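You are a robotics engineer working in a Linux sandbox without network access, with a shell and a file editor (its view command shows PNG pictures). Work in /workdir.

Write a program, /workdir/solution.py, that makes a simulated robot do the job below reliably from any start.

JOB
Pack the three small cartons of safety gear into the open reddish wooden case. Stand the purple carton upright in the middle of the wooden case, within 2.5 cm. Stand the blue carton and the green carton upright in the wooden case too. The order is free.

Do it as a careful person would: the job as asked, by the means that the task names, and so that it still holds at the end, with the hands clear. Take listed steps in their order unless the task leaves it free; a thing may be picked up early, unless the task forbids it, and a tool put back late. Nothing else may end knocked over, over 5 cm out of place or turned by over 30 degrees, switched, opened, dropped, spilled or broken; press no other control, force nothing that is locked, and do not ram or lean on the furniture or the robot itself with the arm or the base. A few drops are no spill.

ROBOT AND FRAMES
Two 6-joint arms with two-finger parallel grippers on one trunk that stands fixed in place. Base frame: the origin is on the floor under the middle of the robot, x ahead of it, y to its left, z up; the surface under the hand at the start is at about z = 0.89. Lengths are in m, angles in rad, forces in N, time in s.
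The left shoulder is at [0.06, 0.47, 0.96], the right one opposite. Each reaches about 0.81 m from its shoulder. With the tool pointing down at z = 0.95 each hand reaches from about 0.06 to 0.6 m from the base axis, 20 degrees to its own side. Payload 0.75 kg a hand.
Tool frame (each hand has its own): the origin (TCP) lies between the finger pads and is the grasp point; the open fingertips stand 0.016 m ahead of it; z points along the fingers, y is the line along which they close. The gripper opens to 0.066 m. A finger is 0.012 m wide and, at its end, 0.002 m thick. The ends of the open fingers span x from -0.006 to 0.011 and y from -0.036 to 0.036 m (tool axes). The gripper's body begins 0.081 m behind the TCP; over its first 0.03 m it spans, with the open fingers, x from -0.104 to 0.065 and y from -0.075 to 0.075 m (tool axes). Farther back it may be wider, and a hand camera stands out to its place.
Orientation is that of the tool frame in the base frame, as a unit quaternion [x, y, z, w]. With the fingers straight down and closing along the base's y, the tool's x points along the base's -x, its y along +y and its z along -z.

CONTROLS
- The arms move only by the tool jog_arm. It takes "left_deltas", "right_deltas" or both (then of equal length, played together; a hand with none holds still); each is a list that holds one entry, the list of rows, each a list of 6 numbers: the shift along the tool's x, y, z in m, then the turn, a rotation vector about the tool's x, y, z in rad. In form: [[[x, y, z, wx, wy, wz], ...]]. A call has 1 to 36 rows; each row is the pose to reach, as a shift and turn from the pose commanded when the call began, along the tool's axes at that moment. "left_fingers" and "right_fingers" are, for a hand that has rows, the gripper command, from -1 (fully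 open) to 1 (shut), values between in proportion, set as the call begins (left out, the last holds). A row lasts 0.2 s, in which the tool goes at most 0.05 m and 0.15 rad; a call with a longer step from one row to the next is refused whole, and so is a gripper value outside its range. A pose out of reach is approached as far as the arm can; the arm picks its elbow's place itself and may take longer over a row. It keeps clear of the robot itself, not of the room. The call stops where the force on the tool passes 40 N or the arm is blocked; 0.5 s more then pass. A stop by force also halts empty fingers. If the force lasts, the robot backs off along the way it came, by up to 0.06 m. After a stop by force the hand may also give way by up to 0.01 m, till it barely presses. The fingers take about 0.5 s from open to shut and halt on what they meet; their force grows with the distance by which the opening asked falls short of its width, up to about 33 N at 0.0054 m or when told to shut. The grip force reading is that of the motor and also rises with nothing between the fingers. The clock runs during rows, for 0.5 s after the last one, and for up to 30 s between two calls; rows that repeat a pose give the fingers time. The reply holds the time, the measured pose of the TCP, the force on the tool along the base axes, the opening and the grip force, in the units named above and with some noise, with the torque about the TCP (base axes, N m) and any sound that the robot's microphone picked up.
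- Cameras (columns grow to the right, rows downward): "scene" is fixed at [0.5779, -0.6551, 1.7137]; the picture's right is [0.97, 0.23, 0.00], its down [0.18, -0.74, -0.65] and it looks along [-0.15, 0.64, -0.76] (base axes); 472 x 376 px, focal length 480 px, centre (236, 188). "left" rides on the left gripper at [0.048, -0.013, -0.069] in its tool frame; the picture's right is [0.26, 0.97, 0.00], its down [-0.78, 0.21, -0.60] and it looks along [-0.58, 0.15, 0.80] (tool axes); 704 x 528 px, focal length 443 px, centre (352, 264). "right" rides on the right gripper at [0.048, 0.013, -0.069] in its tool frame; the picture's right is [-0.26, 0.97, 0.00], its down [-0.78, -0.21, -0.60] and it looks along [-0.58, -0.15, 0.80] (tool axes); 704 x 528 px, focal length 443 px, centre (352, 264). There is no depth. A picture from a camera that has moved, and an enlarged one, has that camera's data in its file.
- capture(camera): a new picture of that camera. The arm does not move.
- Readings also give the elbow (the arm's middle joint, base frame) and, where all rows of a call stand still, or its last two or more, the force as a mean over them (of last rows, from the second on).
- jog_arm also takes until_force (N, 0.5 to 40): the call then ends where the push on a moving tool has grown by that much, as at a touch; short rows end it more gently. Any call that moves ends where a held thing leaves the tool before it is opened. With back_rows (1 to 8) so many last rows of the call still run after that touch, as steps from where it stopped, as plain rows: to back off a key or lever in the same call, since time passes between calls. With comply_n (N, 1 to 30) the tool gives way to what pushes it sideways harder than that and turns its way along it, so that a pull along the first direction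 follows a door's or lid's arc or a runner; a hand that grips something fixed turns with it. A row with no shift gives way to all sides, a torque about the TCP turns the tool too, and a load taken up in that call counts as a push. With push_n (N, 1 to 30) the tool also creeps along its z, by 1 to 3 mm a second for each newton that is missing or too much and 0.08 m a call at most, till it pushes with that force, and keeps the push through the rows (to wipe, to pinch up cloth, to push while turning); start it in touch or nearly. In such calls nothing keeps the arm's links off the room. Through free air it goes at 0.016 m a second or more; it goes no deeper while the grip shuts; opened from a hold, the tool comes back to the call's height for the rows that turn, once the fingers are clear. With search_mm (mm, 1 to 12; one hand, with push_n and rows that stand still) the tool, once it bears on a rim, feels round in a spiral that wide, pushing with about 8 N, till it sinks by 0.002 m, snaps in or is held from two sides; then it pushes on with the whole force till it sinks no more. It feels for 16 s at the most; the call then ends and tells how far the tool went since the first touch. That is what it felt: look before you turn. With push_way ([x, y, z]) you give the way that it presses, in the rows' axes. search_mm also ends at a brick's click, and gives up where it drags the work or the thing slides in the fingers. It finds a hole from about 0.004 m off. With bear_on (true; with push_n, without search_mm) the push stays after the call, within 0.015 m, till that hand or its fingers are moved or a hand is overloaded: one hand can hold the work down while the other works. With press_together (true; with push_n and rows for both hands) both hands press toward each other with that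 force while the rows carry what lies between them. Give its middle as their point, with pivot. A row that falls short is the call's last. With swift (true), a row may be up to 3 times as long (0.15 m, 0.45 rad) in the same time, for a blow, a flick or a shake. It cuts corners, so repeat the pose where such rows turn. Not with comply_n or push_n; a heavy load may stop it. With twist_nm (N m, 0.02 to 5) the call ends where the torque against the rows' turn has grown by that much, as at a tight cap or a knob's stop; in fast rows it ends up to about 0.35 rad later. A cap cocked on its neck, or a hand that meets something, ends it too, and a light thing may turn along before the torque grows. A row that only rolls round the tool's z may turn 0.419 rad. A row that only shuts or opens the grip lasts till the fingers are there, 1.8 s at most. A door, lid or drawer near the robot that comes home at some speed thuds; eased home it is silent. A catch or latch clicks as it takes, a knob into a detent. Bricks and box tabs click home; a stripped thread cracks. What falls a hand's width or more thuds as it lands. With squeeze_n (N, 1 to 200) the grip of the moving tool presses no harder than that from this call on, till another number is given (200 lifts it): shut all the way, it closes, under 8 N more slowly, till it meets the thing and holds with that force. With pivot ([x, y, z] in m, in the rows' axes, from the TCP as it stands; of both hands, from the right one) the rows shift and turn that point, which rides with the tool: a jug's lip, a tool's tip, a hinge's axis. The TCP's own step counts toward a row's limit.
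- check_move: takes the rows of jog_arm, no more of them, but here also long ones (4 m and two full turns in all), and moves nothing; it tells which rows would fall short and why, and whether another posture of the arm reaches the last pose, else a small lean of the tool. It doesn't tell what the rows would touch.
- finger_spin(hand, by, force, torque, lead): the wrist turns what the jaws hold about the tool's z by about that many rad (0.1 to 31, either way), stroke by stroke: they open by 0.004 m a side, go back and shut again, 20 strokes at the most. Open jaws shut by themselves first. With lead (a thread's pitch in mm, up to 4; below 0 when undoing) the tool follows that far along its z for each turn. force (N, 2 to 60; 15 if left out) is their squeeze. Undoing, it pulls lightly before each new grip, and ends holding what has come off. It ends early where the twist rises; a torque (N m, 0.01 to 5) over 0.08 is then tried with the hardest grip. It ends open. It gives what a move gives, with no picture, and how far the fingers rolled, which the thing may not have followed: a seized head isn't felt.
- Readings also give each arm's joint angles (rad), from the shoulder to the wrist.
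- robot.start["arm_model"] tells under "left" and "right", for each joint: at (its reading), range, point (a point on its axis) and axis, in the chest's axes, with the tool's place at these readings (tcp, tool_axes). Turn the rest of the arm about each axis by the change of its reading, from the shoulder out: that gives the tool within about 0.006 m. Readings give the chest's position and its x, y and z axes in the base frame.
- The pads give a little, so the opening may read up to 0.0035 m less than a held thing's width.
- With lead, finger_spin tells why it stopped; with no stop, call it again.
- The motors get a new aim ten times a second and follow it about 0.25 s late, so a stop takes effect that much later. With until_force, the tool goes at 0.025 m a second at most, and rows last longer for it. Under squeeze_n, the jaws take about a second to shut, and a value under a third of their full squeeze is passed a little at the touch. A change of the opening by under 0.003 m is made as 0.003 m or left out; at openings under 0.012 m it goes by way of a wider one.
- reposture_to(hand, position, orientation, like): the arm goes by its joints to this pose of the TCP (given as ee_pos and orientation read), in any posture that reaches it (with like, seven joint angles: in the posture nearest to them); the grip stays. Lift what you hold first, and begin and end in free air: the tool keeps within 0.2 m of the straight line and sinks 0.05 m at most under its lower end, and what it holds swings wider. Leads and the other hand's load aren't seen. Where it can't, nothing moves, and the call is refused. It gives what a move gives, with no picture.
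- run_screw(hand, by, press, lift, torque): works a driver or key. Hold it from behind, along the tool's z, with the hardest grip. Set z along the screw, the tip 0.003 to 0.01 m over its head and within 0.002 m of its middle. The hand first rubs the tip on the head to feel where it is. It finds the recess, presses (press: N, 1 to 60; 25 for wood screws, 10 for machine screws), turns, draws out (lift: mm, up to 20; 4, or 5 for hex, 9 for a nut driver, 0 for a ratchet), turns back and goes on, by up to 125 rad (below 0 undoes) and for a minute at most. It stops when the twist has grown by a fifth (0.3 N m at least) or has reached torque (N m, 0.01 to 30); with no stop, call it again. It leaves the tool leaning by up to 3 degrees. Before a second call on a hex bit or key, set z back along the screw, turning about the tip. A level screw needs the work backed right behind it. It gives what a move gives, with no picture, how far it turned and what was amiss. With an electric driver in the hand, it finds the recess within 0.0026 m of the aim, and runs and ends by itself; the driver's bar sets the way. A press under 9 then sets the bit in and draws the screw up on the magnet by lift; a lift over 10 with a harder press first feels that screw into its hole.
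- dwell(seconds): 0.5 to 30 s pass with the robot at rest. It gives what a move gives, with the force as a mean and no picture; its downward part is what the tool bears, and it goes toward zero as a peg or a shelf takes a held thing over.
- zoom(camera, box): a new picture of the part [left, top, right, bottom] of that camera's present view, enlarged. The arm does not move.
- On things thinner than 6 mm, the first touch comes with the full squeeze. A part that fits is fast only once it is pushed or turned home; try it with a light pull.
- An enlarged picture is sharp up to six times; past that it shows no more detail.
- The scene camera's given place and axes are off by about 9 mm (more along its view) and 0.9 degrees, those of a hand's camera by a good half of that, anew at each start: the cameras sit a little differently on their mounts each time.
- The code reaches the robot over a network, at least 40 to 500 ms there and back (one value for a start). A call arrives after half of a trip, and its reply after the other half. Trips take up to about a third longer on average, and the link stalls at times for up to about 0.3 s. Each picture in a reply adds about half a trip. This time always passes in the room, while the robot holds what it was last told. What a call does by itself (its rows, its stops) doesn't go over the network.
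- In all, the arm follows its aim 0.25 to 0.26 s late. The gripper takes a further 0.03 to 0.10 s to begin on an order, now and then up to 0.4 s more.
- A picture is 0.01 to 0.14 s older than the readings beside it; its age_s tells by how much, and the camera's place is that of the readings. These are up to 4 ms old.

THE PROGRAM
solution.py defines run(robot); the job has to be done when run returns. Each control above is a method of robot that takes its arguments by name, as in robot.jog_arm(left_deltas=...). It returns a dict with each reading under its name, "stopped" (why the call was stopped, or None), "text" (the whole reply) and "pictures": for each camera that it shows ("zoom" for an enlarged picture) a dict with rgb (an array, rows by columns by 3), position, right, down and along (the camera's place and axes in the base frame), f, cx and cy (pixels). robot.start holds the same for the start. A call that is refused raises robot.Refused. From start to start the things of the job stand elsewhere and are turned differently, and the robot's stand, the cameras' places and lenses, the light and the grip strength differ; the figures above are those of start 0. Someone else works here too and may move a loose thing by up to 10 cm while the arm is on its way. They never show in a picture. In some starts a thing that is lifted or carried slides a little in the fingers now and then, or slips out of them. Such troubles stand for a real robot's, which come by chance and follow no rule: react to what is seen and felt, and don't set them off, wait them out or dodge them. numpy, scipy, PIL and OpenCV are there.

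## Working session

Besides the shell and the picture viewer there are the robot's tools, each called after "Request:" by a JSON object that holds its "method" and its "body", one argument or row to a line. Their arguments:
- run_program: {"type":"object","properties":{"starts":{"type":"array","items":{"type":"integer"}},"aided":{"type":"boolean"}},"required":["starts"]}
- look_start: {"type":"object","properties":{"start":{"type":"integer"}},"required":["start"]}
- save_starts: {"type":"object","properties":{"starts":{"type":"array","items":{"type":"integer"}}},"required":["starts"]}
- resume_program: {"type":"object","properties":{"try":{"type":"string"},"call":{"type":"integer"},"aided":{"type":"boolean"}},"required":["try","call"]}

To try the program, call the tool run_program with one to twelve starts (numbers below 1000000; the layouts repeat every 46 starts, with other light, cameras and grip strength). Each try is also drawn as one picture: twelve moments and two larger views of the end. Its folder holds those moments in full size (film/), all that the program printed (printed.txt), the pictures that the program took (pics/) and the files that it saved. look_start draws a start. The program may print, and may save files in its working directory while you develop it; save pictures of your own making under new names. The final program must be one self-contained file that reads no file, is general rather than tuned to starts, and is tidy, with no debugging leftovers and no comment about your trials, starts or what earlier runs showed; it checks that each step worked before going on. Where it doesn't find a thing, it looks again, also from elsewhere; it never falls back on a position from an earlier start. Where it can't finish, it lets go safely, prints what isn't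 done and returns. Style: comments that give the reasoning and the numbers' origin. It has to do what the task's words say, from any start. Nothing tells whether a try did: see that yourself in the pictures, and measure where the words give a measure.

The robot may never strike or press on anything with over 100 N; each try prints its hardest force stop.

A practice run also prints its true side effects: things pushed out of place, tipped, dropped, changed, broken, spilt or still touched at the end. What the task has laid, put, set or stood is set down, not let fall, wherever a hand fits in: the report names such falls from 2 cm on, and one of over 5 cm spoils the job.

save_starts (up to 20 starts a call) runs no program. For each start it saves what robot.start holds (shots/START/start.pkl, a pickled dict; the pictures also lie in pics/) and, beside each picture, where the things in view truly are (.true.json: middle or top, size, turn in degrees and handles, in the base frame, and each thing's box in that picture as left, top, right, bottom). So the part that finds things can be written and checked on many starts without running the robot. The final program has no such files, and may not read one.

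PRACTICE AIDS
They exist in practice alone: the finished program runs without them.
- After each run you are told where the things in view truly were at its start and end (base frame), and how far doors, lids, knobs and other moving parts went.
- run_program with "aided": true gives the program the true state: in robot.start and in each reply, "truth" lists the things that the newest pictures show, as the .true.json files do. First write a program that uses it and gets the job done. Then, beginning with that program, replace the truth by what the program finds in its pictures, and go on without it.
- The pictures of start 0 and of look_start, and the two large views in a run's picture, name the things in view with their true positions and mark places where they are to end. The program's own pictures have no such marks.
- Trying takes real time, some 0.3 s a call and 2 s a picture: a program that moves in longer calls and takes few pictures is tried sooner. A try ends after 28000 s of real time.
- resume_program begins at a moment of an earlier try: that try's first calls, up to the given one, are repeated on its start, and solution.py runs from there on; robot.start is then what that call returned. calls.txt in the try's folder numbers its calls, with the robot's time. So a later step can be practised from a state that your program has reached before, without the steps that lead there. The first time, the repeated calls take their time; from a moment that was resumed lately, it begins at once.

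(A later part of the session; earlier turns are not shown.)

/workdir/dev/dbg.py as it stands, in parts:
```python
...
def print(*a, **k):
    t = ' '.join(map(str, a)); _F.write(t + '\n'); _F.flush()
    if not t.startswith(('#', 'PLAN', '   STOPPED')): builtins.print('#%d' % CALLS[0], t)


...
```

Request:
{"method": "run_program", "body": {
  "starts": [512,513,514,515,516,517,518,519,520,521,522,523]
}}

```text
start 512: the program ran to its end; ended at 168 s after 139 calls; force stops 0; side effects: none; picture: runs/064_start512/film.png
truly, at the start (base frame, m): box of mask filters middle [0.312, -0.195, 0.94], turned 90.0 degrees; cherry box top [0.688, -0.069, 0.9], turned -17.0 degrees; box of nitrile gloves middle [0.47, -0.129, 0.94], turned 81.0 degrees; box of lens wipes middle [0.284, 0.016, 0.94], turned -48.0 degrees
truly, at the end (base frame, m): box of mask filters middle [0.69, -0.07, 0.95], turned 44.0 degrees; box of nitrile gloves middle [0.629, -0.135, 0.95], turned 43.0 degrees; box of lens wipes middle [0.714, -0.161, 0.95], turned -122.0 degrees; hex bolt middle [0.397, 0.648, 0.898], turned 40.0 degrees; sanding blank middle [0.59, 0.474, 0.905], turned 70.0 degrees
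Trying anew: the blue one is not to be seen where it was
All cartons are packed.

start 513: the program ran to its end; ended at 183 s after 127 calls; force stops 0; side effects: none; picture: runs/064_start513/film.png
truly, at the start (base frame, m): box of mask filters middle [0.361, -0.006, 0.94], turned 90.0 degrees; cherry box top [0.58, 0.019, 0.9], turned 95.0 degrees; box of nitrile gloves middle [0.297, -0.196, 0.94], turned 59.0 degrees; box of lens wipes middle [0.291, 0.099, 0.94], turned -8.0 degrees; cherry box middle [0.58, 0.019, 0.925], turned 95.0 degrees
truly, at the end (base frame, m): box of mask filters middle [0.579, 0.021, 0.95], turned 35.0 degrees; cherry box top [0.58, 0.019, 0.9], turned 95.0 degrees; box of nitrile gloves middle [0.505, -0.036, 0.95], turned 20.0 degrees; box of lens wipes middle [0.497, 0.051, 0.95], turned -40.0 degrees; sanding blank middle [0.522, 0.52, 0.905], turned 70.0 degrees
All cartons are packed.

start 514: the program ran to its end; ended at 194 s after 128 calls; force stops 0; side effects: none; picture: runs/064_start514/film.png
truly, at the start (base frame, m): box of mask filters middle [0.453, -0.029, 0.94], turned 90.0 degrees; cherry box top [0.665, 0.072, 0.9], turned 12.0 degrees; box of nitrile gloves middle [0.368, -0.02, 0.94], turned -174.0 degrees; box of lens wipes middle [0.445, 0.217, 0.94], turned -70.0 degrees; wrench middle [0.439, -0.78, 0.893], turned 20.0 degrees; cherry box middle [0.665, 0.072, 0.925], turned 12.0 degrees
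truly, at the end (base frame, m): box of mask filters middle [0.663, 0.072, 0.95], turned 132.0 degrees; box of nitrile gloves middle [0.642, -0.013, 0.95], turned -138.0 degrees; box of lens wipes middle [0.612, 0.142, 0.95], turned 12.0 degrees
All cartons are packed.

start 515: the program ran to its end; ended at 300 s after 235 calls; force stops 0; side effects: none; picture: runs/064_start515/film.png
truly, at the start (base frame, m): box of mask filters middle [0.423, 0.063, 0.94], turned 90.0 degrees; cherry box top [0.716, 0.231, 0.9], turned -103.0 degrees; box of nitrile gloves middle [0.468, -0.078, 0.94], turned -37.0 degrees; box of lens wipes middle [0.426, 0.226, 0.94], turned 46.0 degrees; cherry box middle [0.716, 0.231, 0.925], turned -103.0 degrees
truly, at the end (base frame, m): box of mask filters middle [0.71, 0.225, 0.95], turned 169.0 degrees; cherry box top [0.716, 0.231, 0.9], turned -103.0 degrees; box of nitrile gloves middle [0.666, 0.284, 0.95], turned 3.0 degrees; box of lens wipes middle [0.626, 0.201, 0.95], turned -27.0 degrees; hex bolt middle [0.497, 0.648, 0.898], turned 40.0 degrees
Trying anew: the left arm was stopped in row 7 (left hand): the held thing left the tool; the commanded pose is now the measured one
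Trying anew: a thing is gone from its place
The green carton has slid by 0.030 m; it is set down to be taken anew.
All cartons are packed.

start 516: the program ran to its end; ended at 171 s after 141 calls; force stops 0; side effects: none; picture: runs/064_start516/film.png
truly, at the start (base frame, m): box of mask filters middle [0.29, 0.074, 0.94], turned 90.0 degrees; cherry box top [0.704, 0.169, 0.9], turned -18.0 degrees; box of nitrile gloves middle [0.363, 0.016, 0.94], turned 49.0 degrees; box of lens wipes middle [0.349, 0.26, 0.94], turned -37.0 degrees
truly, at the end (base frame, m): box of mask filters middle [0.704, 0.167, 0.95], turned 163.0 degrees; box of nitrile gloves middle [0.642, 0.115, 0.95], turned 163.0 degrees; box of lens wipes middle [0.687, 0.246, 0.95], turned -17.0 degrees; wrench middle [0.389, -0.68, 0.893], turned 20.0 degrees
The blue carton has slid by 0.020 m; it is set down to be taken anew.
Trying anew: the blue carton does not meet the ground where it should
All cartons are packed.

start 517: the program ran to its end; ended at 246 s after 189 calls; force stops 0; side effects: none; picture: runs/064_start517/film.png
truly, at the start (base frame, m): box of mask filters middle [0.277, -0.018, 0.94], turned 90.0 degrees; cherry box top [0.585, 0.116, 0.9], turned 165.0 degrees; box of nitrile gloves middle [0.359, -0.001, 0.94], turned -133.0 degrees; box of lens wipes middle [0.289, 0.106, 0.94], turned 140.0 degrees; cherry box middle [0.585, 0.116, 0.925], turned 165.0 degrees
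truly, at the end (base frame, m): box of mask filters middle [0.585, 0.115, 0.95], turned 120.0 degrees; box of nitrile gloves middle [0.557, 0.051, 0.95], turned -45.0 degrees; box of lens wipes middle [0.576, 0.193, 0.95], turned 166.0 degrees; sanding blank middle [0.542, 0.57, 0.905], turned 70.0 degrees; hex bolt middle [0.397, 0.698, 0.898], turned 40.0 degrees
Trying anew: the left arm was stopped in row 8 (left hand): the held thing left the tool; the commanded pose is now the measured one
All cartons are packed.

start 518: the program ran to its end; ended at 266 s after 161 calls; force stops 0; side effects: none; picture: runs/064_start518/film.png
truly, at the start (base frame, m): box of mask filters middle [0.374, -0.18, 0.94], turned 90.0 degrees; cherry box top [0.57, -0.233, 0.9], turned 6.0 degrees; box of nitrile gloves middle [0.383, -0.336, 0.94], turned 131.0 degrees; box of lens wipes middle [0.419, 0.125, 0.94], turned -120.0 degrees; cherry box middle [0.57, -0.233, 0.925], turned 6.0 degrees; wrench middle [0.389, -0.73, 0.893], turned 20.0 degrees
truly, at the end (base frame, m): box of mask filters middle [0.567, -0.235, 0.95], turned -144.0 degrees; cherry box top [0.57, -0.233, 0.9], turned 6.0 degrees; box of nitrile gloves middle [0.608, -0.3, 0.95], turned -99.0 degrees; box of lens wipes middle [0.534, -0.167, 0.95], turned -174.0 degrees; sanding blank middle [0.59, 0.444, 0.905], turned 70.0 degrees; cherry box middle [0.57, -0.233, 0.925], turned 6.0 degrees; wrench middle [0.389, -0.73, 0.893], turned 20.0 degrees
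The green carton has slid by 0.058 m; it is set down to be taken anew.
All cartons are packed.

start 519: the program ran to its end; ended at 198 s after 125 calls; force stops 0; side effects: none; picture: runs/064_start519/film.png
truly, at the start (base frame, m): box of mask filters middle [0.269, -0.14, 0.94], turned 90.0 degrees; cherry box top [0.476, 0.016, 0.9], turned -112.0 degrees; box of nitrile gloves middle [0.282, -0.254, 0.94], turned -74.0 degrees; box of lens wipes middle [0.27, 0.07, 0.94], turned 90.0 degrees; cherry box middle [0.476, 0.016, 0.925], turned -112.0 degrees
truly, at the end (base frame, m): box of mask filters middle [0.476, 0.015, 0.95], turned 157.0 degrees; box of nitrile gloves middle [0.539, -0.042, 0.95], turned -127.0 degrees; box of lens wipes middle [0.425, 0.071, 0.95], turned 68.0 degrees; sanding blank middle [0.45, 0.52, 0.905], turned 70.0 degrees
All cartons are packed.

start 520: the program ran to its end; ended at 202 s after 170 calls; force stops 0; side effects: none; picture: runs/064_start520/film.png
truly, at the start (base frame, m): box of mask filters middle [0.473, 0.129, 0.94], turned 90.0 degrees; cherry box top [0.68, 0.23, 0.9], turned 18.0 degrees; box of nitrile gloves middle [0.492, -0.074, 0.94], turned 43.0 degrees; box of lens wipes middle [0.378, 0.276, 0.94], turned -118.0 degrees; cherry box middle [0.68, 0.23, 0.925], turned 18.0 degrees
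truly, at the end (base frame, m): box of mask filters middle [0.682, 0.229, 0.95], turned 138.0 degrees; box of nitrile gloves middle [0.673, 0.151, 0.95], turned -177.0 degrees; box of lens wipes middle [0.619, 0.292, 0.95], turned 18.0 degrees; hex bolt middle [0.447, 0.698, 0.898], turned 40.0 degrees
All cartons are packed.

start 521: the program ran to its end; ended at 324 s after 214 calls; force stops 0; side effects: none; picture: runs/064_start521/film.png
truly, at the start (base frame, m): box of mask filters middle [0.348, 0.282, 0.94], turned 90.0 degrees; cherry box top [0.564, 0.219, 0.9], turned 92.0 degrees; box of nitrile gloves middle [0.472, -0.018, 0.94], turned 11.0 degrees; box of lens wipes middle [0.485, 0.386, 0.94], turned -81.0 degrees; cherry box middle [0.564, 0.219, 0.925], turned 92.0 degrees; wrench middle [0.389, -0.73, 0.893], turned 20.0 degrees; hex bolt middle [0.397, 0.698, 0.898], turned 40.0 degrees
truly, at the end (base frame, m): box of mask filters middle [0.564, 0.219, 0.95], turned 33.0 degrees; cherry box top [0.564, 0.219, 0.9], turned 92.0 degrees; box of nitrile gloves middle [0.485, 0.236, 0.95], turned 78.0 degrees; box of lens wipes middle [0.646, 0.185, 0.95], turned -42.0 degrees; cherry box middle [0.564, 0.219, 0.925], turned 92.0 degrees; hex bolt middle [0.397, 0.698, 0.898], turned 40.0 degrees
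The green carton has slid by 0.039 m; it is set down to be taken anew.
The green carton has slid by 0.025 m; it is set down to be taken anew.
All cartons are packed.

start 522: the program ran to its end; ended at 230 s after 163 calls; force stops 0; side effects: none; picture: runs/064_start522/film.png
truly, at the start (base frame, m): box of mask filters middle [0.335, -0.063, 0.94], turned 90.0 degrees; cherry box top [0.671, -0.181, 0.9], turned 108.0 degrees; box of nitrile gloves middle [0.355, -0.26, 0.94], turned -24.0 degrees; box of lens wipes middle [0.481, 0.105, 0.94], turned -29.0 degrees; cherry box middle [0.671, -0.181, 0.925], turned 108.0 degrees
truly, at the end (base frame, m): box of mask filters middle [0.672, -0.178, 0.95], turned 17.0 degrees; cherry box top [0.671, -0.181, 0.9], turned 108.0 degrees; box of nitrile gloves middle [0.595, -0.165, 0.95], turned 48.0 degrees; box of lens wipes middle [0.607, -0.244, 0.95], turned -118.0 degrees; sanding blank middle [0.59, 0.465, 0.905], turned 70.0 degrees; wrench middle [0.389, -0.73, 0.893], turned 20.0 degrees
All cartons are packed.

start 523: the program ran to its end; ended at 254 s after 175 calls; force stops 0; side effects: none; picture: runs/064_start523/film.png
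truly, at the start (base frame, m): box of mask filters middle [0.432, -0.328, 0.94], turned 90.0 degrees; cherry box top [0.676, -0.369, 0.9], turned 33.0 degrees; box of nitrile gloves middle [0.341, -0.464, 0.94], turned -7.0 degrees; box of lens wipes middle [0.398, -0.14, 0.94], turned -49.0 degrees; tailstock crank middle [0.377, 0.57, 1.191], turned to 0.0 degrees (shut 0.0, open 1440.0); cedar offcut middle [0.298, 0.55, 0.899], turned 87.0 degrees; hex bolt middle [0.397, 0.348, 0.898], turned 40.0 degrees; sanding blank middle [0.59, 0.27, 0.905], turned 70.0 degrees
truly, at the end (base frame, m): box of mask filters middle [0.676, -0.366, 0.95], turned -27.0 degrees; cherry box top [0.676, -0.369, 0.9], turned 33.0 degrees; box of nitrile gloves middle [0.703, -0.448, 0.95], turned 18.0 degrees; box of lens wipes middle [0.6, -0.321, 0.95], turned -147.0 degrees; hex bolt middle [0.397, 0.348, 0.898], turned 40.0 degrees; cedar offcut middle [0.298, 0.55, 0.899], turned 87.0 degrees; sanding blank middle [0.59, 0.27, 0.905], turned 70.0 degrees
truly, parts that move: tailstock crank turns from 0 (shut) to 1440 (open) degrees: 0 at the start, 0 to 0 on the way, 0 at the end
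Trying anew: the way to the purple carton's spot is not as planned
All cartons are packed.
```

```bash
cd /workdir && ls runs | sed 's/_start.*//' | uniq -c | tr '\n' ';'; echo; for b in $(ls runs | sed 's/_start.*//' | uniq); do n=$(ls -d runs/${b}_* | wc -l); [ $n -ge 6 ] && echo "$b n=$n sq=$(grep -h '^SQUEEZE' runs/${b}_*/solution.py 2>/dev/null| head -1 | cut -c1-13) slides: $(cat runs/${b}_*/printed.txt 2>/dev/null | grep -o 'slid by [0-9.]*' | cut -c11- | tr '\n' ' ') outs: $(cat runs/${b}_*/printed.txt 2>/dev/null| grep -c -E 'left the (tool|fingers)')"; done; ls runs/064_start515/pics | wc -l; grep -n -i -E "stop|left the" runs/064_start51[57]/calls.txt | head
```

```text
      1 004;      1 005;      3 006;      1 007;      3 008;      6 009;     12 010;     12 011;     12 012;      1 013;      1 014;      1 015;     12 016;      1 017;      1 018;      1 019;      1 020;      1 021;      1 022;      3 023;      6 024;     12 025;      8 026;     12 027;     11 028;     11 029;     10 030;     12 031;      1 032;      4 033;     12 034;     12 035;     12 036;      1 037;      1 038;      1 039;      8 040;      8 041;      1 042;      1 043;      1 044;      1 045;      1 046;     10 047;      1 048;      1 049;      1 050;      1 051;      1 052;      1 053;      1 054;      1 055;      1 056;      1 057;      1 058;      1 059;      1 060;      1 061;      1 062;     12 063;     12 064;
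009 n=6 sq=SQUEEZE = 16  slides:  outs: 4
010 n=12 sq=SQUEEZE = 16  slides: 027 030  outs: 0
011 n=12 sq=SQUEEZE = 16  slides: 020  outs: 1
012 n=12 sq=SQUEEZE = 16  slides:  outs: 1
016 n=12 sq=SQUEEZE = 16  slides: 041 032 044 033 042 044  outs: 1
024 n=6 sq=SQUEEZE = 16  slides: 021 025 023  outs: 0
025 n=12 sq=SQUEEZE = 20  slides: 033 029 028  outs: 0
026 n=8 sq=SQUEEZE = 20  slides: 021 037  outs: 0
027 n=12 sq=SQUEEZE = 20  slides:  outs: 0
028 n=11 sq=SQUEEZE = 20  slides: 018 016 017 041 040  outs: 1
029 n=11 sq=SQUEEZE = 20  slides: 029 036 018  outs: 0
030 n=10 sq=SQUEEZE = 20  slides: 024 025 016 023 040 019 025  outs: 0
031 n=12 sq=SQUEEZE = 20  slides: 015 017 032  outs: 0
034 n=12 sq=SQUEEZE = 20  slides: 037  outs: 0
035 n=12 sq=SQUEEZE = 20  slides: 016 030 023 037 033 017  outs: 2
036 n=12 sq=SQUEEZE = 20  slides: 018 022 020 023  outs: 0
040 n=8 sq=SQUEEZE = 20  slides:  outs: 0
041 n=8 sq=SQUEEZE = 20  slides: 027 031 022 018  outs: 0
047 n=10 sq=SQUEEZE = 20  slides: 049 031 018  outs: 1
063 n=12 sq=SQUEEZE = 13 slides: 028 033 047 016 016 026 054  outs: 0
064 n=12 sq=SQUEEZE = 13 slides: 030 020 058 039 025  outs: 2
216
```

View /workdir/runs/064_start515/film.png

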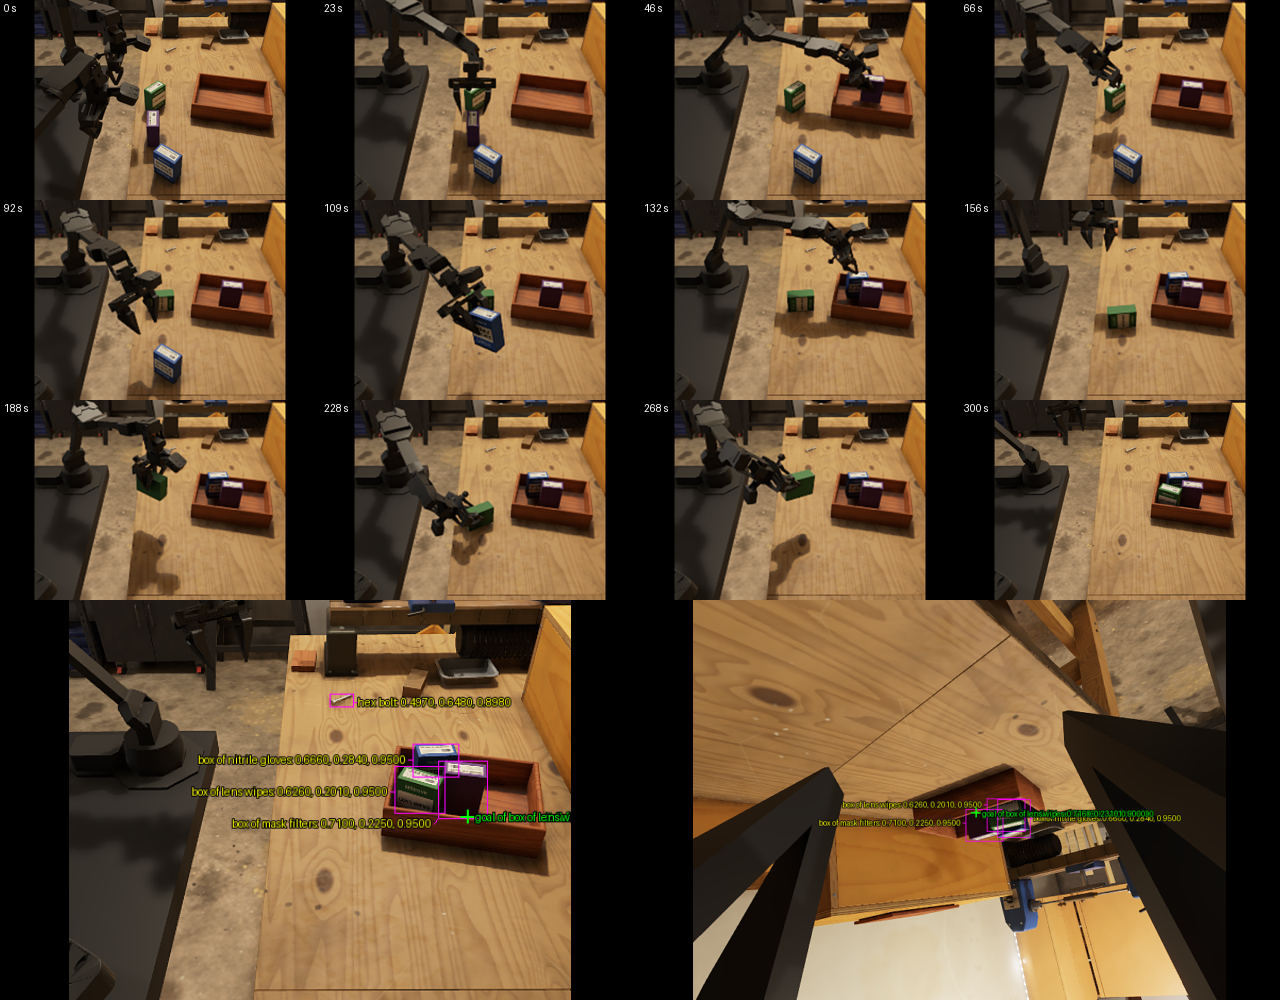

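Request:
{"method": "run_program", "body": {
  "starts": [524,525,526,527,528,529,530,531,532,533,534]
}}

```text
start 524: the program ran to its end; ended at 345 s after 221 calls; force stops 0; side effects: none; picture: runs/065_start524/film.png
truly, at the start (base frame, m): box of mask filters middle [0.403, -0.013, 0.94], turned 90.0 degrees; cherry box top [0.628, 0.17, 0.9], turned -96.0 degrees; box of nitrile gloves middle [0.64, -0.018, 0.94], turned -174.0 degrees; box of lens wipes middle [0.411, 0.188, 0.94], turned -67.0 degrees; wrench middle [0.489, -0.73, 0.893], turned 20.0 degrees; cherry box middle [0.628, 0.17, 0.925], turned -96.0 degrees
truly, at the end (base frame, m): box of mask filters middle [0.63, 0.17, 0.95], turned 175.0 degrees; box of nitrile gloves middle [0.554, 0.219, 0.95], turned -52.0 degrees; box of lens wipes middle [0.555, 0.138, 0.95], turned -36.0 degrees
The green carton has slid by 0.043 m; it is set down to be taken anew.
The blue carton has slid by 0.048 m; it is set down to be taken anew.
All cartons are packed.

start 525: the program ran to its end; ended at 241 s after 198 calls; force stops 0; side effects: none; picture: runs/065_start525/film.png
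truly, at the start (base frame, m): box of mask filters middle [0.381, -0.097, 0.94], turned 90.0 degrees; cherry box top [0.694, -0.116, 0.9], turned -65.0 degrees; box of nitrile gloves middle [0.335, -0.211, 0.94], turned 143.0 degrees; box of lens wipes middle [0.451, 0.179, 0.94], turned 125.0 degrees
truly, at the end (base frame, m): box of mask filters middle [0.694, -0.115, 0.95], turned -155.0 degrees; cherry box top [0.694, -0.116, 0.9], turned -65.0 degrees; box of nitrile gloves middle [0.642, -0.197, 0.95], turned -170.0 degrees; box of lens wipes middle [0.611, -0.1, 0.95], turned 40.0 degrees; wrench middle [0.439, -0.68, 0.893], turned 20.0 degrees
All cartons are packed.

start 526: the program ran to its end; ended at 136 s after 117 calls; force stops 0; side effects: none; picture: runs/065_start526/film.png
truly, at the start (base frame, m): box of mask filters middle [0.333, -0.01, 0.94], turned 90.0 degrees; cherry box top [0.647, 0.061, 0.9], turned 48.0 degrees; box of nitrile gloves middle [0.407, -0.083, 0.94], turned 129.0 degrees; box of lens wipes middle [0.46, 0.317, 0.94], turned 131.0 degrees; cherry box middle [0.647, 0.061, 0.925], turned 48.0 degrees
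truly, at the end (base frame, m): box of mask filters middle [0.649, 0.064, 0.95], turned 124.0 degrees; cherry box top [0.647, 0.061, 0.9], turned 48.0 degrees; box of nitrile gloves middle [0.569, 0.076, 0.95], turned 123.0 degrees; box of lens wipes middle [0.623, 0.151, 0.95], turned 124.0 degrees; hex bolt middle [0.397, 0.698, 0.898], turned 40.0 degrees
All cartons are packed.

start 527: the program ran to its end; ended at 176 s after 143 calls; force stops 0; side effects: none; picture: runs/065_start527/film.png
truly, at the start (base frame, m): box of mask filters middle [0.393, 0.055, 0.94], turned 90.0 degrees; cherry box top [0.689, 0.09, 0.9], turned 5.0 degrees; box of nitrile gloves middle [0.39, -0.075, 0.94], turned 150.0 degrees; box of lens wipes middle [0.515, 0.277, 0.94], turned -21.0 degrees
truly, at the end (base frame, m): box of mask filters middle [0.688, 0.088, 0.95], turned 125.0 degrees; box of nitrile gloves middle [0.654, 0.026, 0.95], turned 155.0 degrees; box of lens wipes middle [0.643, 0.167, 0.95], turned 6.0 degrees
Trying anew: the left arm was stopped in row 7 (left hand): the held thing left the tool; the commanded pose is now the measured one
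All cartons are packed.

start 528: the program ran to its end; ended at 170 s after 139 calls; force stops 0; side effects: none; picture: runs/065_start528/film.png
truly, at the start (base frame, m): box of mask filters middle [0.294, -0.063, 0.94], turned 90.0 degrees; cherry box top [0.577, -0.04, 0.9], turned 5.0 degrees; box of nitrile gloves middle [0.378, -0.109, 0.94], turned -136.0 degrees; box of lens wipes middle [0.414, 0.18, 0.94], turned 76.0 degrees; cherry box middle [0.577, -0.04, 0.925], turned 5.0 degrees
truly, at the end (base frame, m): box of mask filters middle [0.578, -0.041, 0.95], turned 126.0 degrees; box of nitrile gloves middle [0.554, -0.12, 0.95], turned 169.0 degrees; box of lens wipes middle [0.53, 0.036, 0.95], turned -175.0 degrees; wrench middle [0.389, -0.73, 0.893], turned 20.0 degrees
Trying anew: the way to the green carton's spot is not as planned
All cartons are packed.

start 529: the program ran to its end; ended at 201 s after 158 calls; force stops 0; side effects: none; picture: runs/065_start529/film.png
truly, at the start (base frame, m): box of mask filters middle [0.291, 0.131, 0.94], turned 90.0 degrees; cherry box top [0.612, 0.145, 0.9], turned 23.0 degrees; box of nitrile gloves middle [0.413, -0.08, 0.94], turned -156.0 degrees; box of lens wipes middle [0.32, 0.303, 0.94], turned -59.0 degrees; cherry box middle [0.612, 0.145, 0.925], turned 23.0 degrees
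truly, at the end (base frame, m): box of mask filters middle [0.611, 0.142, 0.95], turned 143.0 degrees; box of nitrile gloves middle [0.624, 0.225, 0.95], turned -52.0 degrees; box of lens wipes middle [0.543, 0.201, 0.95], turned 24.0 degrees
All cartons are packed.

start 530: the program ran to its end; ended at 231 s after 160 calls; force stops 0; side effects: none; picture: runs/065_start530/film.png
truly, at the start (base frame, m): box of mask filters middle [0.344, 0.044, 0.94], turned 90.0 degrees; cherry box top [0.619, 0.123, 0.9], turned -128.0 degrees; box of nitrile gloves middle [0.446, -0.185, 0.94], turned -124.0 degrees; box of lens wipes middle [0.366, 0.135, 0.94], turned 164.0 degrees; cherry box middle [0.619, 0.123, 0.925], turned -128.0 degrees
truly, at the end (base frame, m): box of mask filters middle [0.618, 0.135, 0.95], turned 172.0 degrees; box of nitrile gloves middle [0.589, 0.211, 0.95], turned -23.0 degrees; box of lens wipes middle [0.65, 0.064, 0.95], turned 127.0 degrees; sanding blank middle [0.564, 0.62, 0.905], turned 70.0 degrees
All cartons are packed.

start 531: the program ran to its end; ended at 492 s after 353 calls; force stops 0; side effects: none; picture: runs/065_start531/film.png
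truly, at the start (base frame, m): box of mask filters middle [0.389, -0.214, 0.94], turned 90.0 degrees; cherry box top [0.664, -0.287, 0.9], turned 91.0 degrees; box of nitrile gloves middle [0.418, -0.348, 0.94], turned 84.0 degrees; box of lens wipes middle [0.527, 0.087, 0.94], turned -46.0 degrees; cherry box middle [0.664, -0.287, 0.925], turned 91.0 degrees
truly, at the end (base frame, m): box of mask filters middle [0.666, -0.287, 0.95], turned -118.0 degrees; cherry box top [0.664, -0.287, 0.9], turned 91.0 degrees; box of nitrile gloves middle [0.616, -0.248, 0.95], turned 30.0 degrees; box of lens wipes middle [0.587, -0.328, 0.95], turned -149.0 degrees
Trying anew: the right arm was stopped in row 8 (right hand): the held thing left the tool; the commanded pose is now the measured one
Trying anew: the way to the blue carton's spot is not as planned
Trying anew: the way to the blue carton's spot is not as planned
The purple carton lies flat; it is rolled onto its narrow side.
The purple carton lies flat; it is rolled onto its narrow side.
The purple carton lies flat; it is rolled onto its narrow side.
All cartons are packed.

start 532: the program ran to its end; ended at 196 s after 121 calls; force stops 0; side effects: none; picture: runs/065_start532/film.png
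truly, at the start (base frame, m): box of mask filters middle [0.288, 0.039, 0.94], turned 90.0 degrees; cherry box top [0.613, 0.066, 0.9], turned 5.0 degrees; box of nitrile gloves middle [0.405, -0.189, 0.94], turned -78.0 degrees; box of lens wipes middle [0.306, 0.275, 0.94], turned -150.0 degrees; cherry box middle [0.613, 0.066, 0.925], turned 5.0 degrees
truly, at the end (base frame, m): box of mask filters middle [0.614, 0.065, 0.95], turned 125.0 degrees; box of nitrile gloves middle [0.578, -0.017, 0.95], turned -130.0 degrees; box of lens wipes middle [0.569, 0.144, 0.95], turned -175.0 degrees; wrench middle [0.389, -0.68, 0.893], turned 20.0 degrees
All cartons are packed.

start 533: the program ran to its end; ended at 241 s after 174 calls; force stops 0; side effects: none; picture: runs/065_start533/film.png
truly, at the start (base frame, m): box of mask filters middle [0.384, -0.028, 0.94], turned 90.0 degrees; cherry box top [0.681, 0.124, 0.9], turned 131.0 degrees; box of nitrile gloves middle [0.53, -0.152, 0.94], turned 153.0 degrees; box of lens wipes middle [0.33, 0.125, 0.94], turned 123.0 degrees; cherry box middle [0.681, 0.124, 0.925], turned 131.0 degrees
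truly, at the end (base frame, m): box of mask filters middle [0.683, 0.123, 0.95], turned 131.0 degrees; box of nitrile gloves middle [0.71, 0.199, 0.95], turned -48.0 degrees; box of lens wipes middle [0.605, 0.109, 0.95], turned 132.0 degrees; hex bolt middle [0.447, 0.648, 0.898], turned 40.0 degrees
All cartons are packed.

start 534: the program ran to its end; ended at 144 s after 124 calls; force stops 0; side effects: none; picture: runs/065_start534/film.png
truly, at the start (base frame, m): box of mask filters middle [0.382, -0.051, 0.94], turned 90.0 degrees; cherry box top [0.658, -0.124, 0.9], turned -9.0 degrees; box of nitrile gloves middle [0.378, -0.219, 0.94], turned -41.0 degrees; box of lens wipes middle [0.478, 0.137, 0.94], turned 174.0 degrees; cherry box middle [0.658, -0.124, 0.925], turned -9.0 degrees
truly, at the end (base frame, m): box of mask filters middle [0.659, -0.124, 0.95], turned 51.0 degrees; box of nitrile gloves middle [0.605, -0.197, 0.95], turned -10.0 degrees; box of lens wipes middle [0.634, -0.028, 0.95], turned 156.0 degrees
truly, parts that move: tailstock crank turns from 0 (shut) to 1440 (open) degrees: 0 at the start, 0 to 0 on the way, 0 at the end
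All cartons are packed.
```

Request:
{"method": "run_program", "body": {
  "starts": [535,536,537,538,539,540,541,542,543,544,545]
}}

```text
start 535: the program ran to its end; ended at 174 s after 126 calls; force stops 0; side effects: none; picture: runs/066_start535/film.png
truly, at the start (base frame, m): box of mask filters middle [0.315, -0.064, 0.94], turned 90.0 degrees; cherry box top [0.609, -0.016, 0.9], turned -13.0 degrees; box of nitrile gloves middle [0.478, -0.288, 0.94], turned -26.0 degrees; box of lens wipes middle [0.304, 0.126, 0.94], turned -140.0 degrees; cherry box middle [0.609, -0.016, 0.925], turned -13.0 degrees
truly, at the end (base frame, m): box of mask filters middle [0.61, -0.014, 0.95], turned 46.0 degrees; cherry box top [0.609, -0.016, 0.9], turned -13.0 degrees; box of nitrile gloves middle [0.623, -0.09, 0.95], turned 46.0 degrees; box of lens wipes middle [0.597, 0.069, 0.95], turned 1.0 degrees; wrench middle [0.389, -0.68, 0.893], turned 20.0 degrees; sanding blank middle [0.59, 0.483, 0.905], turned 70.0 degrees
All cartons are packed.

start 536: the program ran to its end; ended at 172 s after 122 calls; force stops 0; side effects: none; picture: runs/066_start536/film.png
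truly, at the start (base frame, m): box of mask filters middle [0.319, 0.044, 0.94], turned 90.0 degrees; cherry box top [0.588, -0.014, 0.9], turned 138.0 degrees; box of nitrile gloves middle [0.322, -0.078, 0.94], turned 38.0 degrees; box of lens wipes middle [0.382, 0.054, 0.94], turned 88.0 degrees; cherry box middle [0.588, -0.014, 0.925], turned 138.0 degrees
truly, at the end (base frame, m): box of mask filters middle [0.587, -0.015, 0.95], turned 153.0 degrees; cherry box top [0.588, -0.014, 0.9], turned 138.0 degrees; box of nitrile gloves middle [0.558, -0.093, 0.95], turned 49.0 degrees; box of lens wipes middle [0.64, 0.046, 0.95], turned 138.0 degrees; sanding blank middle [0.553, 0.52, 0.905], turned 70.0 degrees
All cartons are packed.

start 537: the program ran to its end; ended at 264 s after 193 calls; force stops 0; side effects: none; picture: runs/066_start537/film.png
truly, at the start (base frame, m): box of mask filters middle [0.305, -0.043, 0.94], turned 90.0 degrees; cherry box top [0.646, 0.118, 0.9], turned -171.0 degrees; box of nitrile gloves middle [0.307, -0.206, 0.94], turned 116.0 degrees; box of lens wipes middle [0.41, 0.088, 0.94], turned -27.0 degrees; cherry box middle [0.646, 0.118, 0.925], turned -171.0 degrees
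truly, at the end (base frame, m): box of mask filters middle [0.647, 0.117, 0.95], turned 129.0 degrees; box of nitrile gloves middle [0.627, 0.042, 0.95], turned 160.0 degrees; box of lens wipes middle [0.599, 0.181, 0.95], turned 9.0 degrees; wrench middle [0.389, -0.68, 0.893], turned 20.0 degrees; sanding blank middle [0.59, 0.57, 0.905], turned 70.0 degrees
The purple carton has slid by 0.031 m; it is set down to be taken anew.
Trying anew: the left arm was stopped in row 7 (left hand): the held thing left the tool; the commanded pose is now the measured one
Trying anew: the left arm was stopped in row 7 (left hand): the held thing left the tool; the commanded pose is now the measured one
All cartons are packed.

start 538: the program ran to its end; ended at 146 s after 129 calls; force stops 0; side effects: none; picture: runs/066_start538/film.png
truly, at the start (base frame, m): box of mask filters middle [0.416, -0.103, 0.94], turned 90.0 degrees; cherry box top [0.591, -0.003, 0.9], turned 10.0 degrees; box of nitrile gloves middle [0.331, -0.093, 0.94], turned -167.0 degrees; box of lens wipes middle [0.376, 0.132, 0.94], turned 38.0 degrees; wrench middle [0.439, -0.73, 0.893], turned 20.0 degrees; spindle sander switch middle [0.372, -0.95, 0.937], turned to -0.0 degrees (shut 0.0, open 50.0); cherry box middle [0.591, -0.003, 0.925], turned 10.0 degrees
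truly, at the end (base frame, m): box of mask filters middle [0.59, -0.004, 0.95], turned 131.0 degrees; cherry box top [0.591, -0.003, 0.9], turned 10.0 degrees; box of nitrile gloves middle [0.578, -0.095, 0.95], turned 174.0 degrees; box of lens wipes middle [0.608, 0.073, 0.95], turned -51.0 degrees; sanding blank middle [0.589, 0.57, 0.905], turned 70.0 degrees
truly, parts that move: spindle sander switch turns from 0 (shut) to 50 (open) degrees: -0 at the start, -0 to -0 on the way, -0 at the end
All cartons are packed.

start 539: the program ran to its end; ended at 169 s after 129 calls; force stops 0; side effects: none; picture: runs/066_start539/film.png
truly, at the start (base frame, m): box of mask filters middle [0.396, 0.146, 0.94], turned 90.0 degrees; cherry box top [0.605, 0.02, 0.9], turned 86.0 degrees; box of nitrile gloves middle [0.33, -0.083, 0.94], turned -13.0 degrees; box of lens wipes middle [0.468, 0.355, 0.94], turned -73.0 degrees; cherry box middle [0.605, 0.02, 0.925], turned 86.0 degrees
truly, at the end (base frame, m): box of mask filters middle [0.592, 0.021, 0.95], turned 146.0 degrees; cherry box top [0.605, 0.02, 0.9], turned 86.0 degrees; box of nitrile gloves middle [0.531, -0.015, 0.95], turned -19.0 degrees; box of lens wipes middle [0.518, 0.066, 0.95], turned -94.0 degrees; wrench middle [0.389, -0.68, 0.893], turned 20.0 degrees
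Trying anew: the way to the purple carton's spot is not as planned
All cartons are packed.

start 540: the program ran to its end; ended at 177 s after 129 calls; force stops 0; side effects: none; picture: runs/066_start540/film.png
truly, at the start (base frame, m): box of mask filters middle [0.267, 0.021, 0.94], turned 90.0 degrees; cherry box top [0.47, 0.097, 0.9], turned -133.0 degrees; box of nitrile gloves middle [0.332, -0.169, 0.94], turned -134.0 degrees; box of lens wipes middle [0.266, 0.17, 0.94], turned 90.0 degrees; cherry box middle [0.47, 0.097, 0.925], turned -133.0 degrees
truly, at the end (base frame, m): box of mask filters middle [0.469, 0.098, 0.95], turned 122.0 degrees; cherry box top [0.47, 0.097, 0.9], turned -133.0 degrees; box of nitrile gloves middle [0.493, 0.022, 0.95], turned -133.0 degrees; box of lens wipes middle [0.392, 0.116, 0.95], turned 122.0 degrees; sanding blank middle [0.446, 0.62, 0.905], turned 70.0 degrees; cherry box middle [0.47, 0.097, 0.925], turned -133.0 degrees
All cartons are packed.

start 541: the program ran to its end; ended at 144 s after 125 calls; force stops 0; side effects: none; picture: runs/066_start541/film.png
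truly, at the start (base frame, m): box of mask filters middle [0.464, -0.011, 0.94], turned 90.0 degrees; cherry box top [0.672, -0.048, 0.9], turned 2.0 degrees; box of nitrile gloves middle [0.391, -0.341, 0.94], turned 30.0 degrees; box of lens wipes middle [0.35, 0.0, 0.94], turned -160.0 degrees; hex bolt middle [0.447, 0.648, 0.898], turned 40.0 degrees; cedar offcut middle [0.348, 0.85, 0.899], turned 87.0 degrees; sanding blank middle [0.64, 0.435, 0.905], turned 70.0 degrees; cherry box middle [0.672, -0.048, 0.925], turned 2.0 degrees; hex nut middle [0.736, 0.471, 0.899], turned 1.0 degrees
truly, at the end (base frame, m): box of mask filters middle [0.671, -0.048, 0.95], turned 61.0 degrees; cherry box top [0.672, -0.048, 0.9], turned 2.0 degrees; box of nitrile gloves middle [0.634, -0.124, 0.95], turned 1.0 degrees; box of lens wipes middle [0.631, 0.031, 0.95], turned 137.0 degrees; hex bolt middle [0.447, 0.648, 0.898], turned 40.0 degrees; sanding blank middle [0.64, 0.435, 0.905], turned 70.0 degrees
All cartons are packed.

start 542: the program ran to its end; ended at 309 s after 227 calls; force stops 0; side effects: none; picture: runs/066_start542/film.png
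truly, at the start (base frame, m): box of mask filters middle [0.375, 0.143, 0.94], turned 90.0 degrees; cherry box top [0.693, 0.081, 0.9], turned -167.0 degrees; box of nitrile gloves middle [0.427, -0.101, 0.94], turned 89.0 degrees; box of lens wipes middle [0.281, 0.062, 0.94], turned -177.0 degrees
truly, at the end (base frame, m): box of mask filters middle [0.691, 0.08, 0.95], turned 133.0 degrees; box of nitrile gloves middle [0.677, -0.027, 0.95], turned 12.0 degrees; box of lens wipes middle [0.636, 0.15, 0.95], turned -167.0 degrees; sanding blank middle [0.59, 0.585, 0.905], turned 70.0 degrees
The purple carton has slid by 0.029 m; it is set down to be taken anew.
The purple carton has slid by 0.026 m; it is set down to be taken anew.
The purple carton has slid by 0.026 m; it is set down to be taken anew.
The purple carton has slid by 0.031 m; it is set down to be taken anew.
All cartons are packed.

start 543: the program ran to its end; ended at 162 s after 121 calls; force stops 0; side effects: none; picture: runs/066_start543/film.png
truly, at the start (base frame, m): box of mask filters middle [0.361, 0.177, 0.94], turned 90.0 degrees; cherry box top [0.728, 0.165, 0.9], turned 79.0 degrees; box of nitrile gloves middle [0.495, -0.026, 0.94], turned 178.0 degrees; box of lens wipes middle [0.495, 0.203, 0.94], turned 87.0 degrees
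truly, at the end (base frame, m): box of mask filters middle [0.73, 0.164, 0.95], turned 169.0 degrees; cherry box top [0.728, 0.165, 0.9], turned 79.0 degrees; box of nitrile gloves middle [0.68, 0.226, 0.95], turned -176.0 degrees; box of lens wipes middle [0.641, 0.132, 0.95], turned 154.0 degrees
All cartons are packed.

start 544: the program ran to its end; ended at 224 s after 135 calls; force stops 0; side effects: none; picture: runs/066_start544/film.png
truly, at the start (base frame, m): box of mask filters middle [0.353, -0.055, 0.94], turned 90.0 degrees; cherry box top [0.537, 0.077, 0.9], turned -162.0 degrees; box of nitrile gloves middle [0.395, -0.195, 0.94], turned -117.0 degrees; box of lens wipes middle [0.351, 0.145, 0.94], turned 74.0 degrees; cherry box middle [0.537, 0.077, 0.925], turned -162.0 degrees
truly, at the end (base frame, m): box of mask filters middle [0.536, 0.077, 0.95], turned 123.0 degrees; cherry box top [0.537, 0.077, 0.9], turned -162.0 degrees; box of nitrile gloves middle [0.524, -0.012, 0.95], turned -147.0 degrees; box of lens wipes middle [0.557, 0.152, 0.95], turned -58.0 degrees; sanding blank middle [0.503, 0.57, 0.905], turned 70.0 degrees; hex bolt middle [0.447, 0.698, 0.898], turned 40.0 degrees
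Trying anew: the way to the blue carton's spot is not as planned
All cartons are packed.

start 545: the program ran to its end; ended at 197 s after 150 calls; force stops 0; side effects: none; picture: runs/066_start545/film.png
truly, at the start (base frame, m): box of mask filters middle [0.304, -0.012, 0.94], turned 90.0 degrees; cherry box top [0.602, -0.05, 0.9], turned 180.0 degrees; box of nitrile gloves middle [0.373, -0.152, 0.94], turned -89.0 degrees; box of lens wipes middle [0.373, 0.083, 0.94], turned -70.0 degrees; cherry box middle [0.602, -0.05, 0.925], turned 180.0 degrees
truly, at the end (base frame, m): box of mask filters middle [0.602, -0.048, 0.95], turned 44.0 degrees; box of nitrile gloves middle [0.561, -0.128, 0.95], turned 179.0 degrees; box of lens wipes middle [0.562, 0.03, 0.95], turned -45.0 degrees; wrench middle [0.389, -0.68, 0.893], turned 20.0 degrees; sanding blank middle [0.59, 0.581, 0.905], turned 70.0 degrees
Trying anew: the right arm was stopped in row 5 (right hand): the held thing left the tool; the commanded pose is now the measured one
All cartons are packed.
```

```bash
cd /workdir && cat > solution.py <<'E'
def run(robot):
    for force in (13, 16, 18, 20, 22, 24, 26, 28, 30, 33, 200):
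        r = robot.jog_arm(right_deltas=[[[0] * 6] * 3], right_fingers=1, squeeze_n=force)
        d = robot.dwell(seconds=2)
        crack = 'crack' in r['text'] + d['text']
        print(force, d['right_opening'], d['right_grip_force'], 'CRACK' if crack else '', end='; ')
        robot.jog_arm(right_deltas=[[[0] * 6] * 3], right_fingers=-1)
        if crack: break
E
```

```text
(no output)
```

Request:
{"method": "resume_program", "body": {
  "try": "047_start2",
  "call": 97
}}

```text
start 2: the program ran to its end; ended at 171 s after 21 calls; force stops 0; side effects: box nitrile gloves broken; picture: runs/067_start2/film.png
truly, at the start (base frame, m): box of mask filters middle [0.353, 0.04, 0.94], turned 90.0 degrees; cherry box top [0.595, 0.016, 0.9], turned -159.0 degrees; box of nitrile gloves middle [0.484, -0.228, 0.94], turned -160.0 degrees; box of lens wipes middle [0.41, 0.06, 0.94], turned 90.0 degrees; cherry box middle [0.595, 0.016, 0.925], turned -159.0 degrees
truly, at the end (base frame, m): box of mask filters middle [0.598, 0.017, 0.95], turned -69.0 degrees; cherry box top [0.595, 0.016, 0.9], turned -159.0 degrees; box of nitrile gloves middle [0.487, -0.23, 0.94], turned -160.0 degrees; box of lens wipes middle [0.412, 0.06, 0.94], turned 92.0 degrees; cherry box middle [0.595, 0.016, 0.925], turned -159.0 degrees
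13 0.0387 11.8 ; 16 0.0385 12.7 ; 18 0.0384 16.6 ; 20 0.0366 19.7 ; 22 0.0358 21.0 ; 24 0.0355 21.3 ; 26 0.0351 22.1 CRACK;
```

```bash
cd /workdir && cat > solution.py <<'E'
def run(robot):
    s = robot.start
    h = min(('left', 'right'), key=lambda h: s[h + '_ee_pos'][2])
    for force in (15, 16, 17, 18, 19, 20, 22, 24, 26, 28, 30, 200):
        r = robot.jog_arm(**{h + '_deltas': [[[0] * 6] * 3], h + '_fingers': 1}, squeeze_n=force)
        d = robot.dwell(seconds=2)
        crack = 'crack' in r['text'] + d['text']
        print(f"{force}:{d[h + '_opening'] * 1e3:.1f}/{d[h + '_grip_force']}", 'CRACK' if crack else '', end='')
        robot.jog_arm(**{h + '_deltas': [[[0] * 6] * 3], h + '_fingers': -1})
        if crack: break
E
for s in 500 501 502 503 504 505 506 507 508 509 510 511; do echo "$s $(grep -m1 '^PLAN' runs/063_start$s/trace.txt | cut -c6-40) $(grep -m1 'fingers 0 ->' runs/063_start$s/trace.txt)  | $(grep -o 'fingers 0 -> .*' runs/063_start$s/trace.txt | cut -c14- | sed 's/ force /\//' | tr '\n' ' ')"; done
```

```text
500 purple right lean 50 d46 b15 to (-0 #21   r t32 fingers 0 -> 38.9 force 10.3  | 38.9/10.3 38.9/10.9 38.9/11.3 38.9/10.6 
501 purple left lean 60 d40 b15 to (12, #20   l t33 fingers 0 -> 38.8 force 12.6  | 38.8/12.6 38.9/10.5 38.9/10.8 38.9/10.9 38.9/10.3 
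502 purple right lean 40 d52 b-0 to (0, #22   r t36 fingers 0 -> 38.9 force 10.4  | 38.9/10.4 38.9/12.7 38.9/11.2 38.9/11.0 
503 purple right lean 75 d40 b15 to (-1 #21   r t32 fingers 0 -> 38.8 force 13.5  | 38.8/13.5 38.8/13.1 38.8/13.2 38.8/13.1 38.8/13.4 
504 purple right lean 30 d52 b-0 to (0, #20   r t34 fingers 0 -> 38.9 force 10.4  | 38.9/10.4 38.9/10.6 38.9/12.3 38.9/10.6 
505 purple left lean 30 d26 b15 to (0,- #21   l t38 fingers 0 -> 38.9 force 11.2  | 38.9/11.2 38.7/12.0 38.7/12.0 
506 purple right lean 60 d46 b-0 to (-0 #20   r t29 fingers 0 -> 39.0 force 10.6  | 39.0/10.6 38.6/10.8 39.0/10.4 
507 purple left lean 40 d33 b15 to (0,- #21   l t33 fingers 0 -> 39.0 force 11.1  | 39.0/11.1 38.7/11.7 38.7/10.7 38.7/12.5 
508 purple right lean 75 d40 b15 to (-1 #22   r t41 fingers 0 -> 38.8 force 11.1  | 38.8/11.1 38.8/11.8 38.8/12.1 38.8/11.0 
509 green left lean 40 d46 b-0 to (30,- #21   l t41 fingers 0 -> 38.8 force 10.8  | 38.8/10.8 38.8/11.0 39.0/11.9 
510 purple right lean 0 d52 b-0 to (175 #22   r t34 fingers 0 -> 38.8 force 11.1  | 38.8/11.1 38.8/11.5 38.8/12.2 38.8/12.3 38.8/12.7 
511 purple right lean 30 d52 b-0 to (0, #20   r t33 fingers 0 -> 38.9 force 11.2  | 38.9/11.2 38.9/11.3 38.9/11.1 38.9/11.0 38.9/10.8 
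```

Request:
{"method": "resume_program", "body": {
  "try": "063_start502",
  "call": 21
}}

```text
start 502: the program ran to its end; ended at 103 s after 33 calls; force stops 0; side effects: box mask filters broken; picture: runs/068_start502/film.png
truly, at the start (base frame, m): box of mask filters middle [0.35, -0.252, 0.94], turned 90.0 degrees; cherry box top [0.668, -0.169, 0.9], turned -89.0 degrees; box of nitrile gloves middle [0.394, -0.346, 0.94], turned 82.0 degrees; box of lens wipes middle [0.419, -0.022, 0.94], turned -38.0 degrees; hex bolt middle [0.397, 0.648, 0.898], turned 40.0 degrees; sanding blank middle [0.59, 0.39, 0.905], turned 70.0 degrees
truly, at the end (base frame, m): box of mask filters middle [0.348, -0.252, 0.94], turned 89.0 degrees; cherry box top [0.668, -0.169, 0.9], turned -89.0 degrees; box of nitrile gloves middle [0.394, -0.346, 0.94], turned 82.0 degrees; box of lens wipes middle [0.419, -0.022, 0.94], turned -38.0 degrees; cherry box middle [0.668, -0.169, 0.925], turned -89.0 degrees; hex bolt middle [0.397, 0.648, 0.898], turned 40.0 degrees; sanding blank middle [0.59, 0.39, 0.905], turned 70.0 degrees
15:38.6/15.4 16:38.6/14.6 17:38.6/14.6 18:38.6/16.1 19:38.4/18.9 20:38.6/17.9 22:38.6/18.9 24:38.4/21.2 26:37.8/22.4 28:37.5/23.8 30:35.0/30.3 CRACK
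```

Request:
{"method": "resume_program", "body": {
  "try": "063_start503",
  "call": 20
}}

```text
start 503: the program ran to its end; ended at 100 s after 36 calls; force stops 0; side effects: none; picture: runs/069_start503/film.png
truly, at the start (base frame, m): box of mask filters middle [0.561, 0.007, 0.94], turned 90.0 degrees; cherry box top [0.701, 0.207, 0.9], turned 179.0 degrees; box of nitrile gloves middle [0.378, 0.013, 0.94], turned -67.0 degrees; box of lens wipes middle [0.384, 0.327, 0.94], turned 132.0 degrees; cherry box middle [0.701, 0.207, 0.925], turned 179.0 degrees
truly, at the end (base frame, m): box of mask filters middle [0.564, 0.007, 0.94], turned 90.0 degrees; cherry box top [0.701, 0.207, 0.9], turned 179.0 degrees; box of nitrile gloves middle [0.378, 0.013, 0.94], turned -67.0 degrees; box of lens wipes middle [0.384, 0.327, 0.94], turned 132.0 degrees; cherry box middle [0.701, 0.207, 0.925], turned 179.0 degrees; hex bolt middle [0.447, 0.648, 0.898], turned 40.0 degrees
15:38.8/12.9 16:38.4/13.9 17:38.8/13.6 18:38.4/17.4 19:38.4/17.4 20:38.4/18.4 22:36.8/20.6 24:36.0/21.6 26:35.6/22.7 28:35.6/22.8 30:35.6/22.9 200:35.6/22.9
```

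Request:
{"method": "resume_program", "body": {
  "try": "063_start509",
  "call": 20
}}

```text
start 509: the program ran to its end; ended at 113 s after 36 calls; force stops 0; side effects: box lens wipes broken; picture: runs/070_start509/film.png
truly, at the start (base frame, m): box of mask filters middle [0.376, 0.022, 0.94], turned 90.0 degrees; cherry box top [0.582, 0.157, 0.9], turned 108.0 degrees; box of nitrile gloves middle [0.335, -0.126, 0.94], turned -43.0 degrees; box of lens wipes middle [0.326, 0.164, 0.94], turned 86.0 degrees; cherry box middle [0.582, 0.157, 0.925], turned 108.0 degrees
truly, at the end (base frame, m): box of mask filters middle [0.376, 0.022, 0.94], turned 90.0 degrees; cherry box top [0.582, 0.157, 0.9], turned 108.0 degrees; box of nitrile gloves middle [0.335, -0.126, 0.94], turned -43.0 degrees; box of lens wipes middle [0.326, 0.164, 0.94], turned 86.0 degrees; cherry box middle [0.582, 0.157, 0.925], turned 108.0 degrees
15:38.6/15.4 16:38.6/15.6 17:38.8/14.8 18:38.6/15.9 19:38.4/19.1 20:38.4/19.6 22:38.4/18.3 24:38.4/21.8 26:38.0/24.0 28:37.8/25.3 30:35.6/29.8 200:34.8/31.4 CRACK
```

Request:
{"method": "resume_program", "body": {
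  "try": "063_start505",
  "call": 20
}}

```text
start 505: the program ran to its end; ended at 98 s after 30 calls; force stops 0; side effects: box mask filters broken; picture: runs/071_start505/film.png
truly, at the start (base frame, m): box of mask filters middle [0.354, 0.001, 0.94], turned 90.0 degrees; cherry box top [0.539, 0.04, 0.9], turned 89.0 degrees; box of nitrile gloves middle [0.463, -0.131, 0.94], turned -171.0 degrees; box of lens wipes middle [0.424, 0.202, 0.94], turned 108.0 degrees; cherry box middle [0.539, 0.04, 0.925], turned 89.0 degrees
truly, at the end (base frame, m): box of mask filters middle [0.353, -0.001, 0.94], turned 92.0 degrees; cherry box top [0.539, 0.04, 0.9], turned 89.0 degrees; box of nitrile gloves middle [0.463, -0.131, 0.94], turned -171.0 degrees; box of lens wipes middle [0.424, 0.202, 0.94], turned 108.0 degrees; cherry box middle [0.539, 0.04, 0.925], turned 89.0 degrees
15:38.5/14.6 16:38.5/15.1 17:38.5/15.0 18:38.5/16.2 19:38.3/17.8 20:38.5/18.4 22:38.2/17.2 24:38.0/20.2 26:37.1/21.9 28:33.8/27.7 CRACK
```

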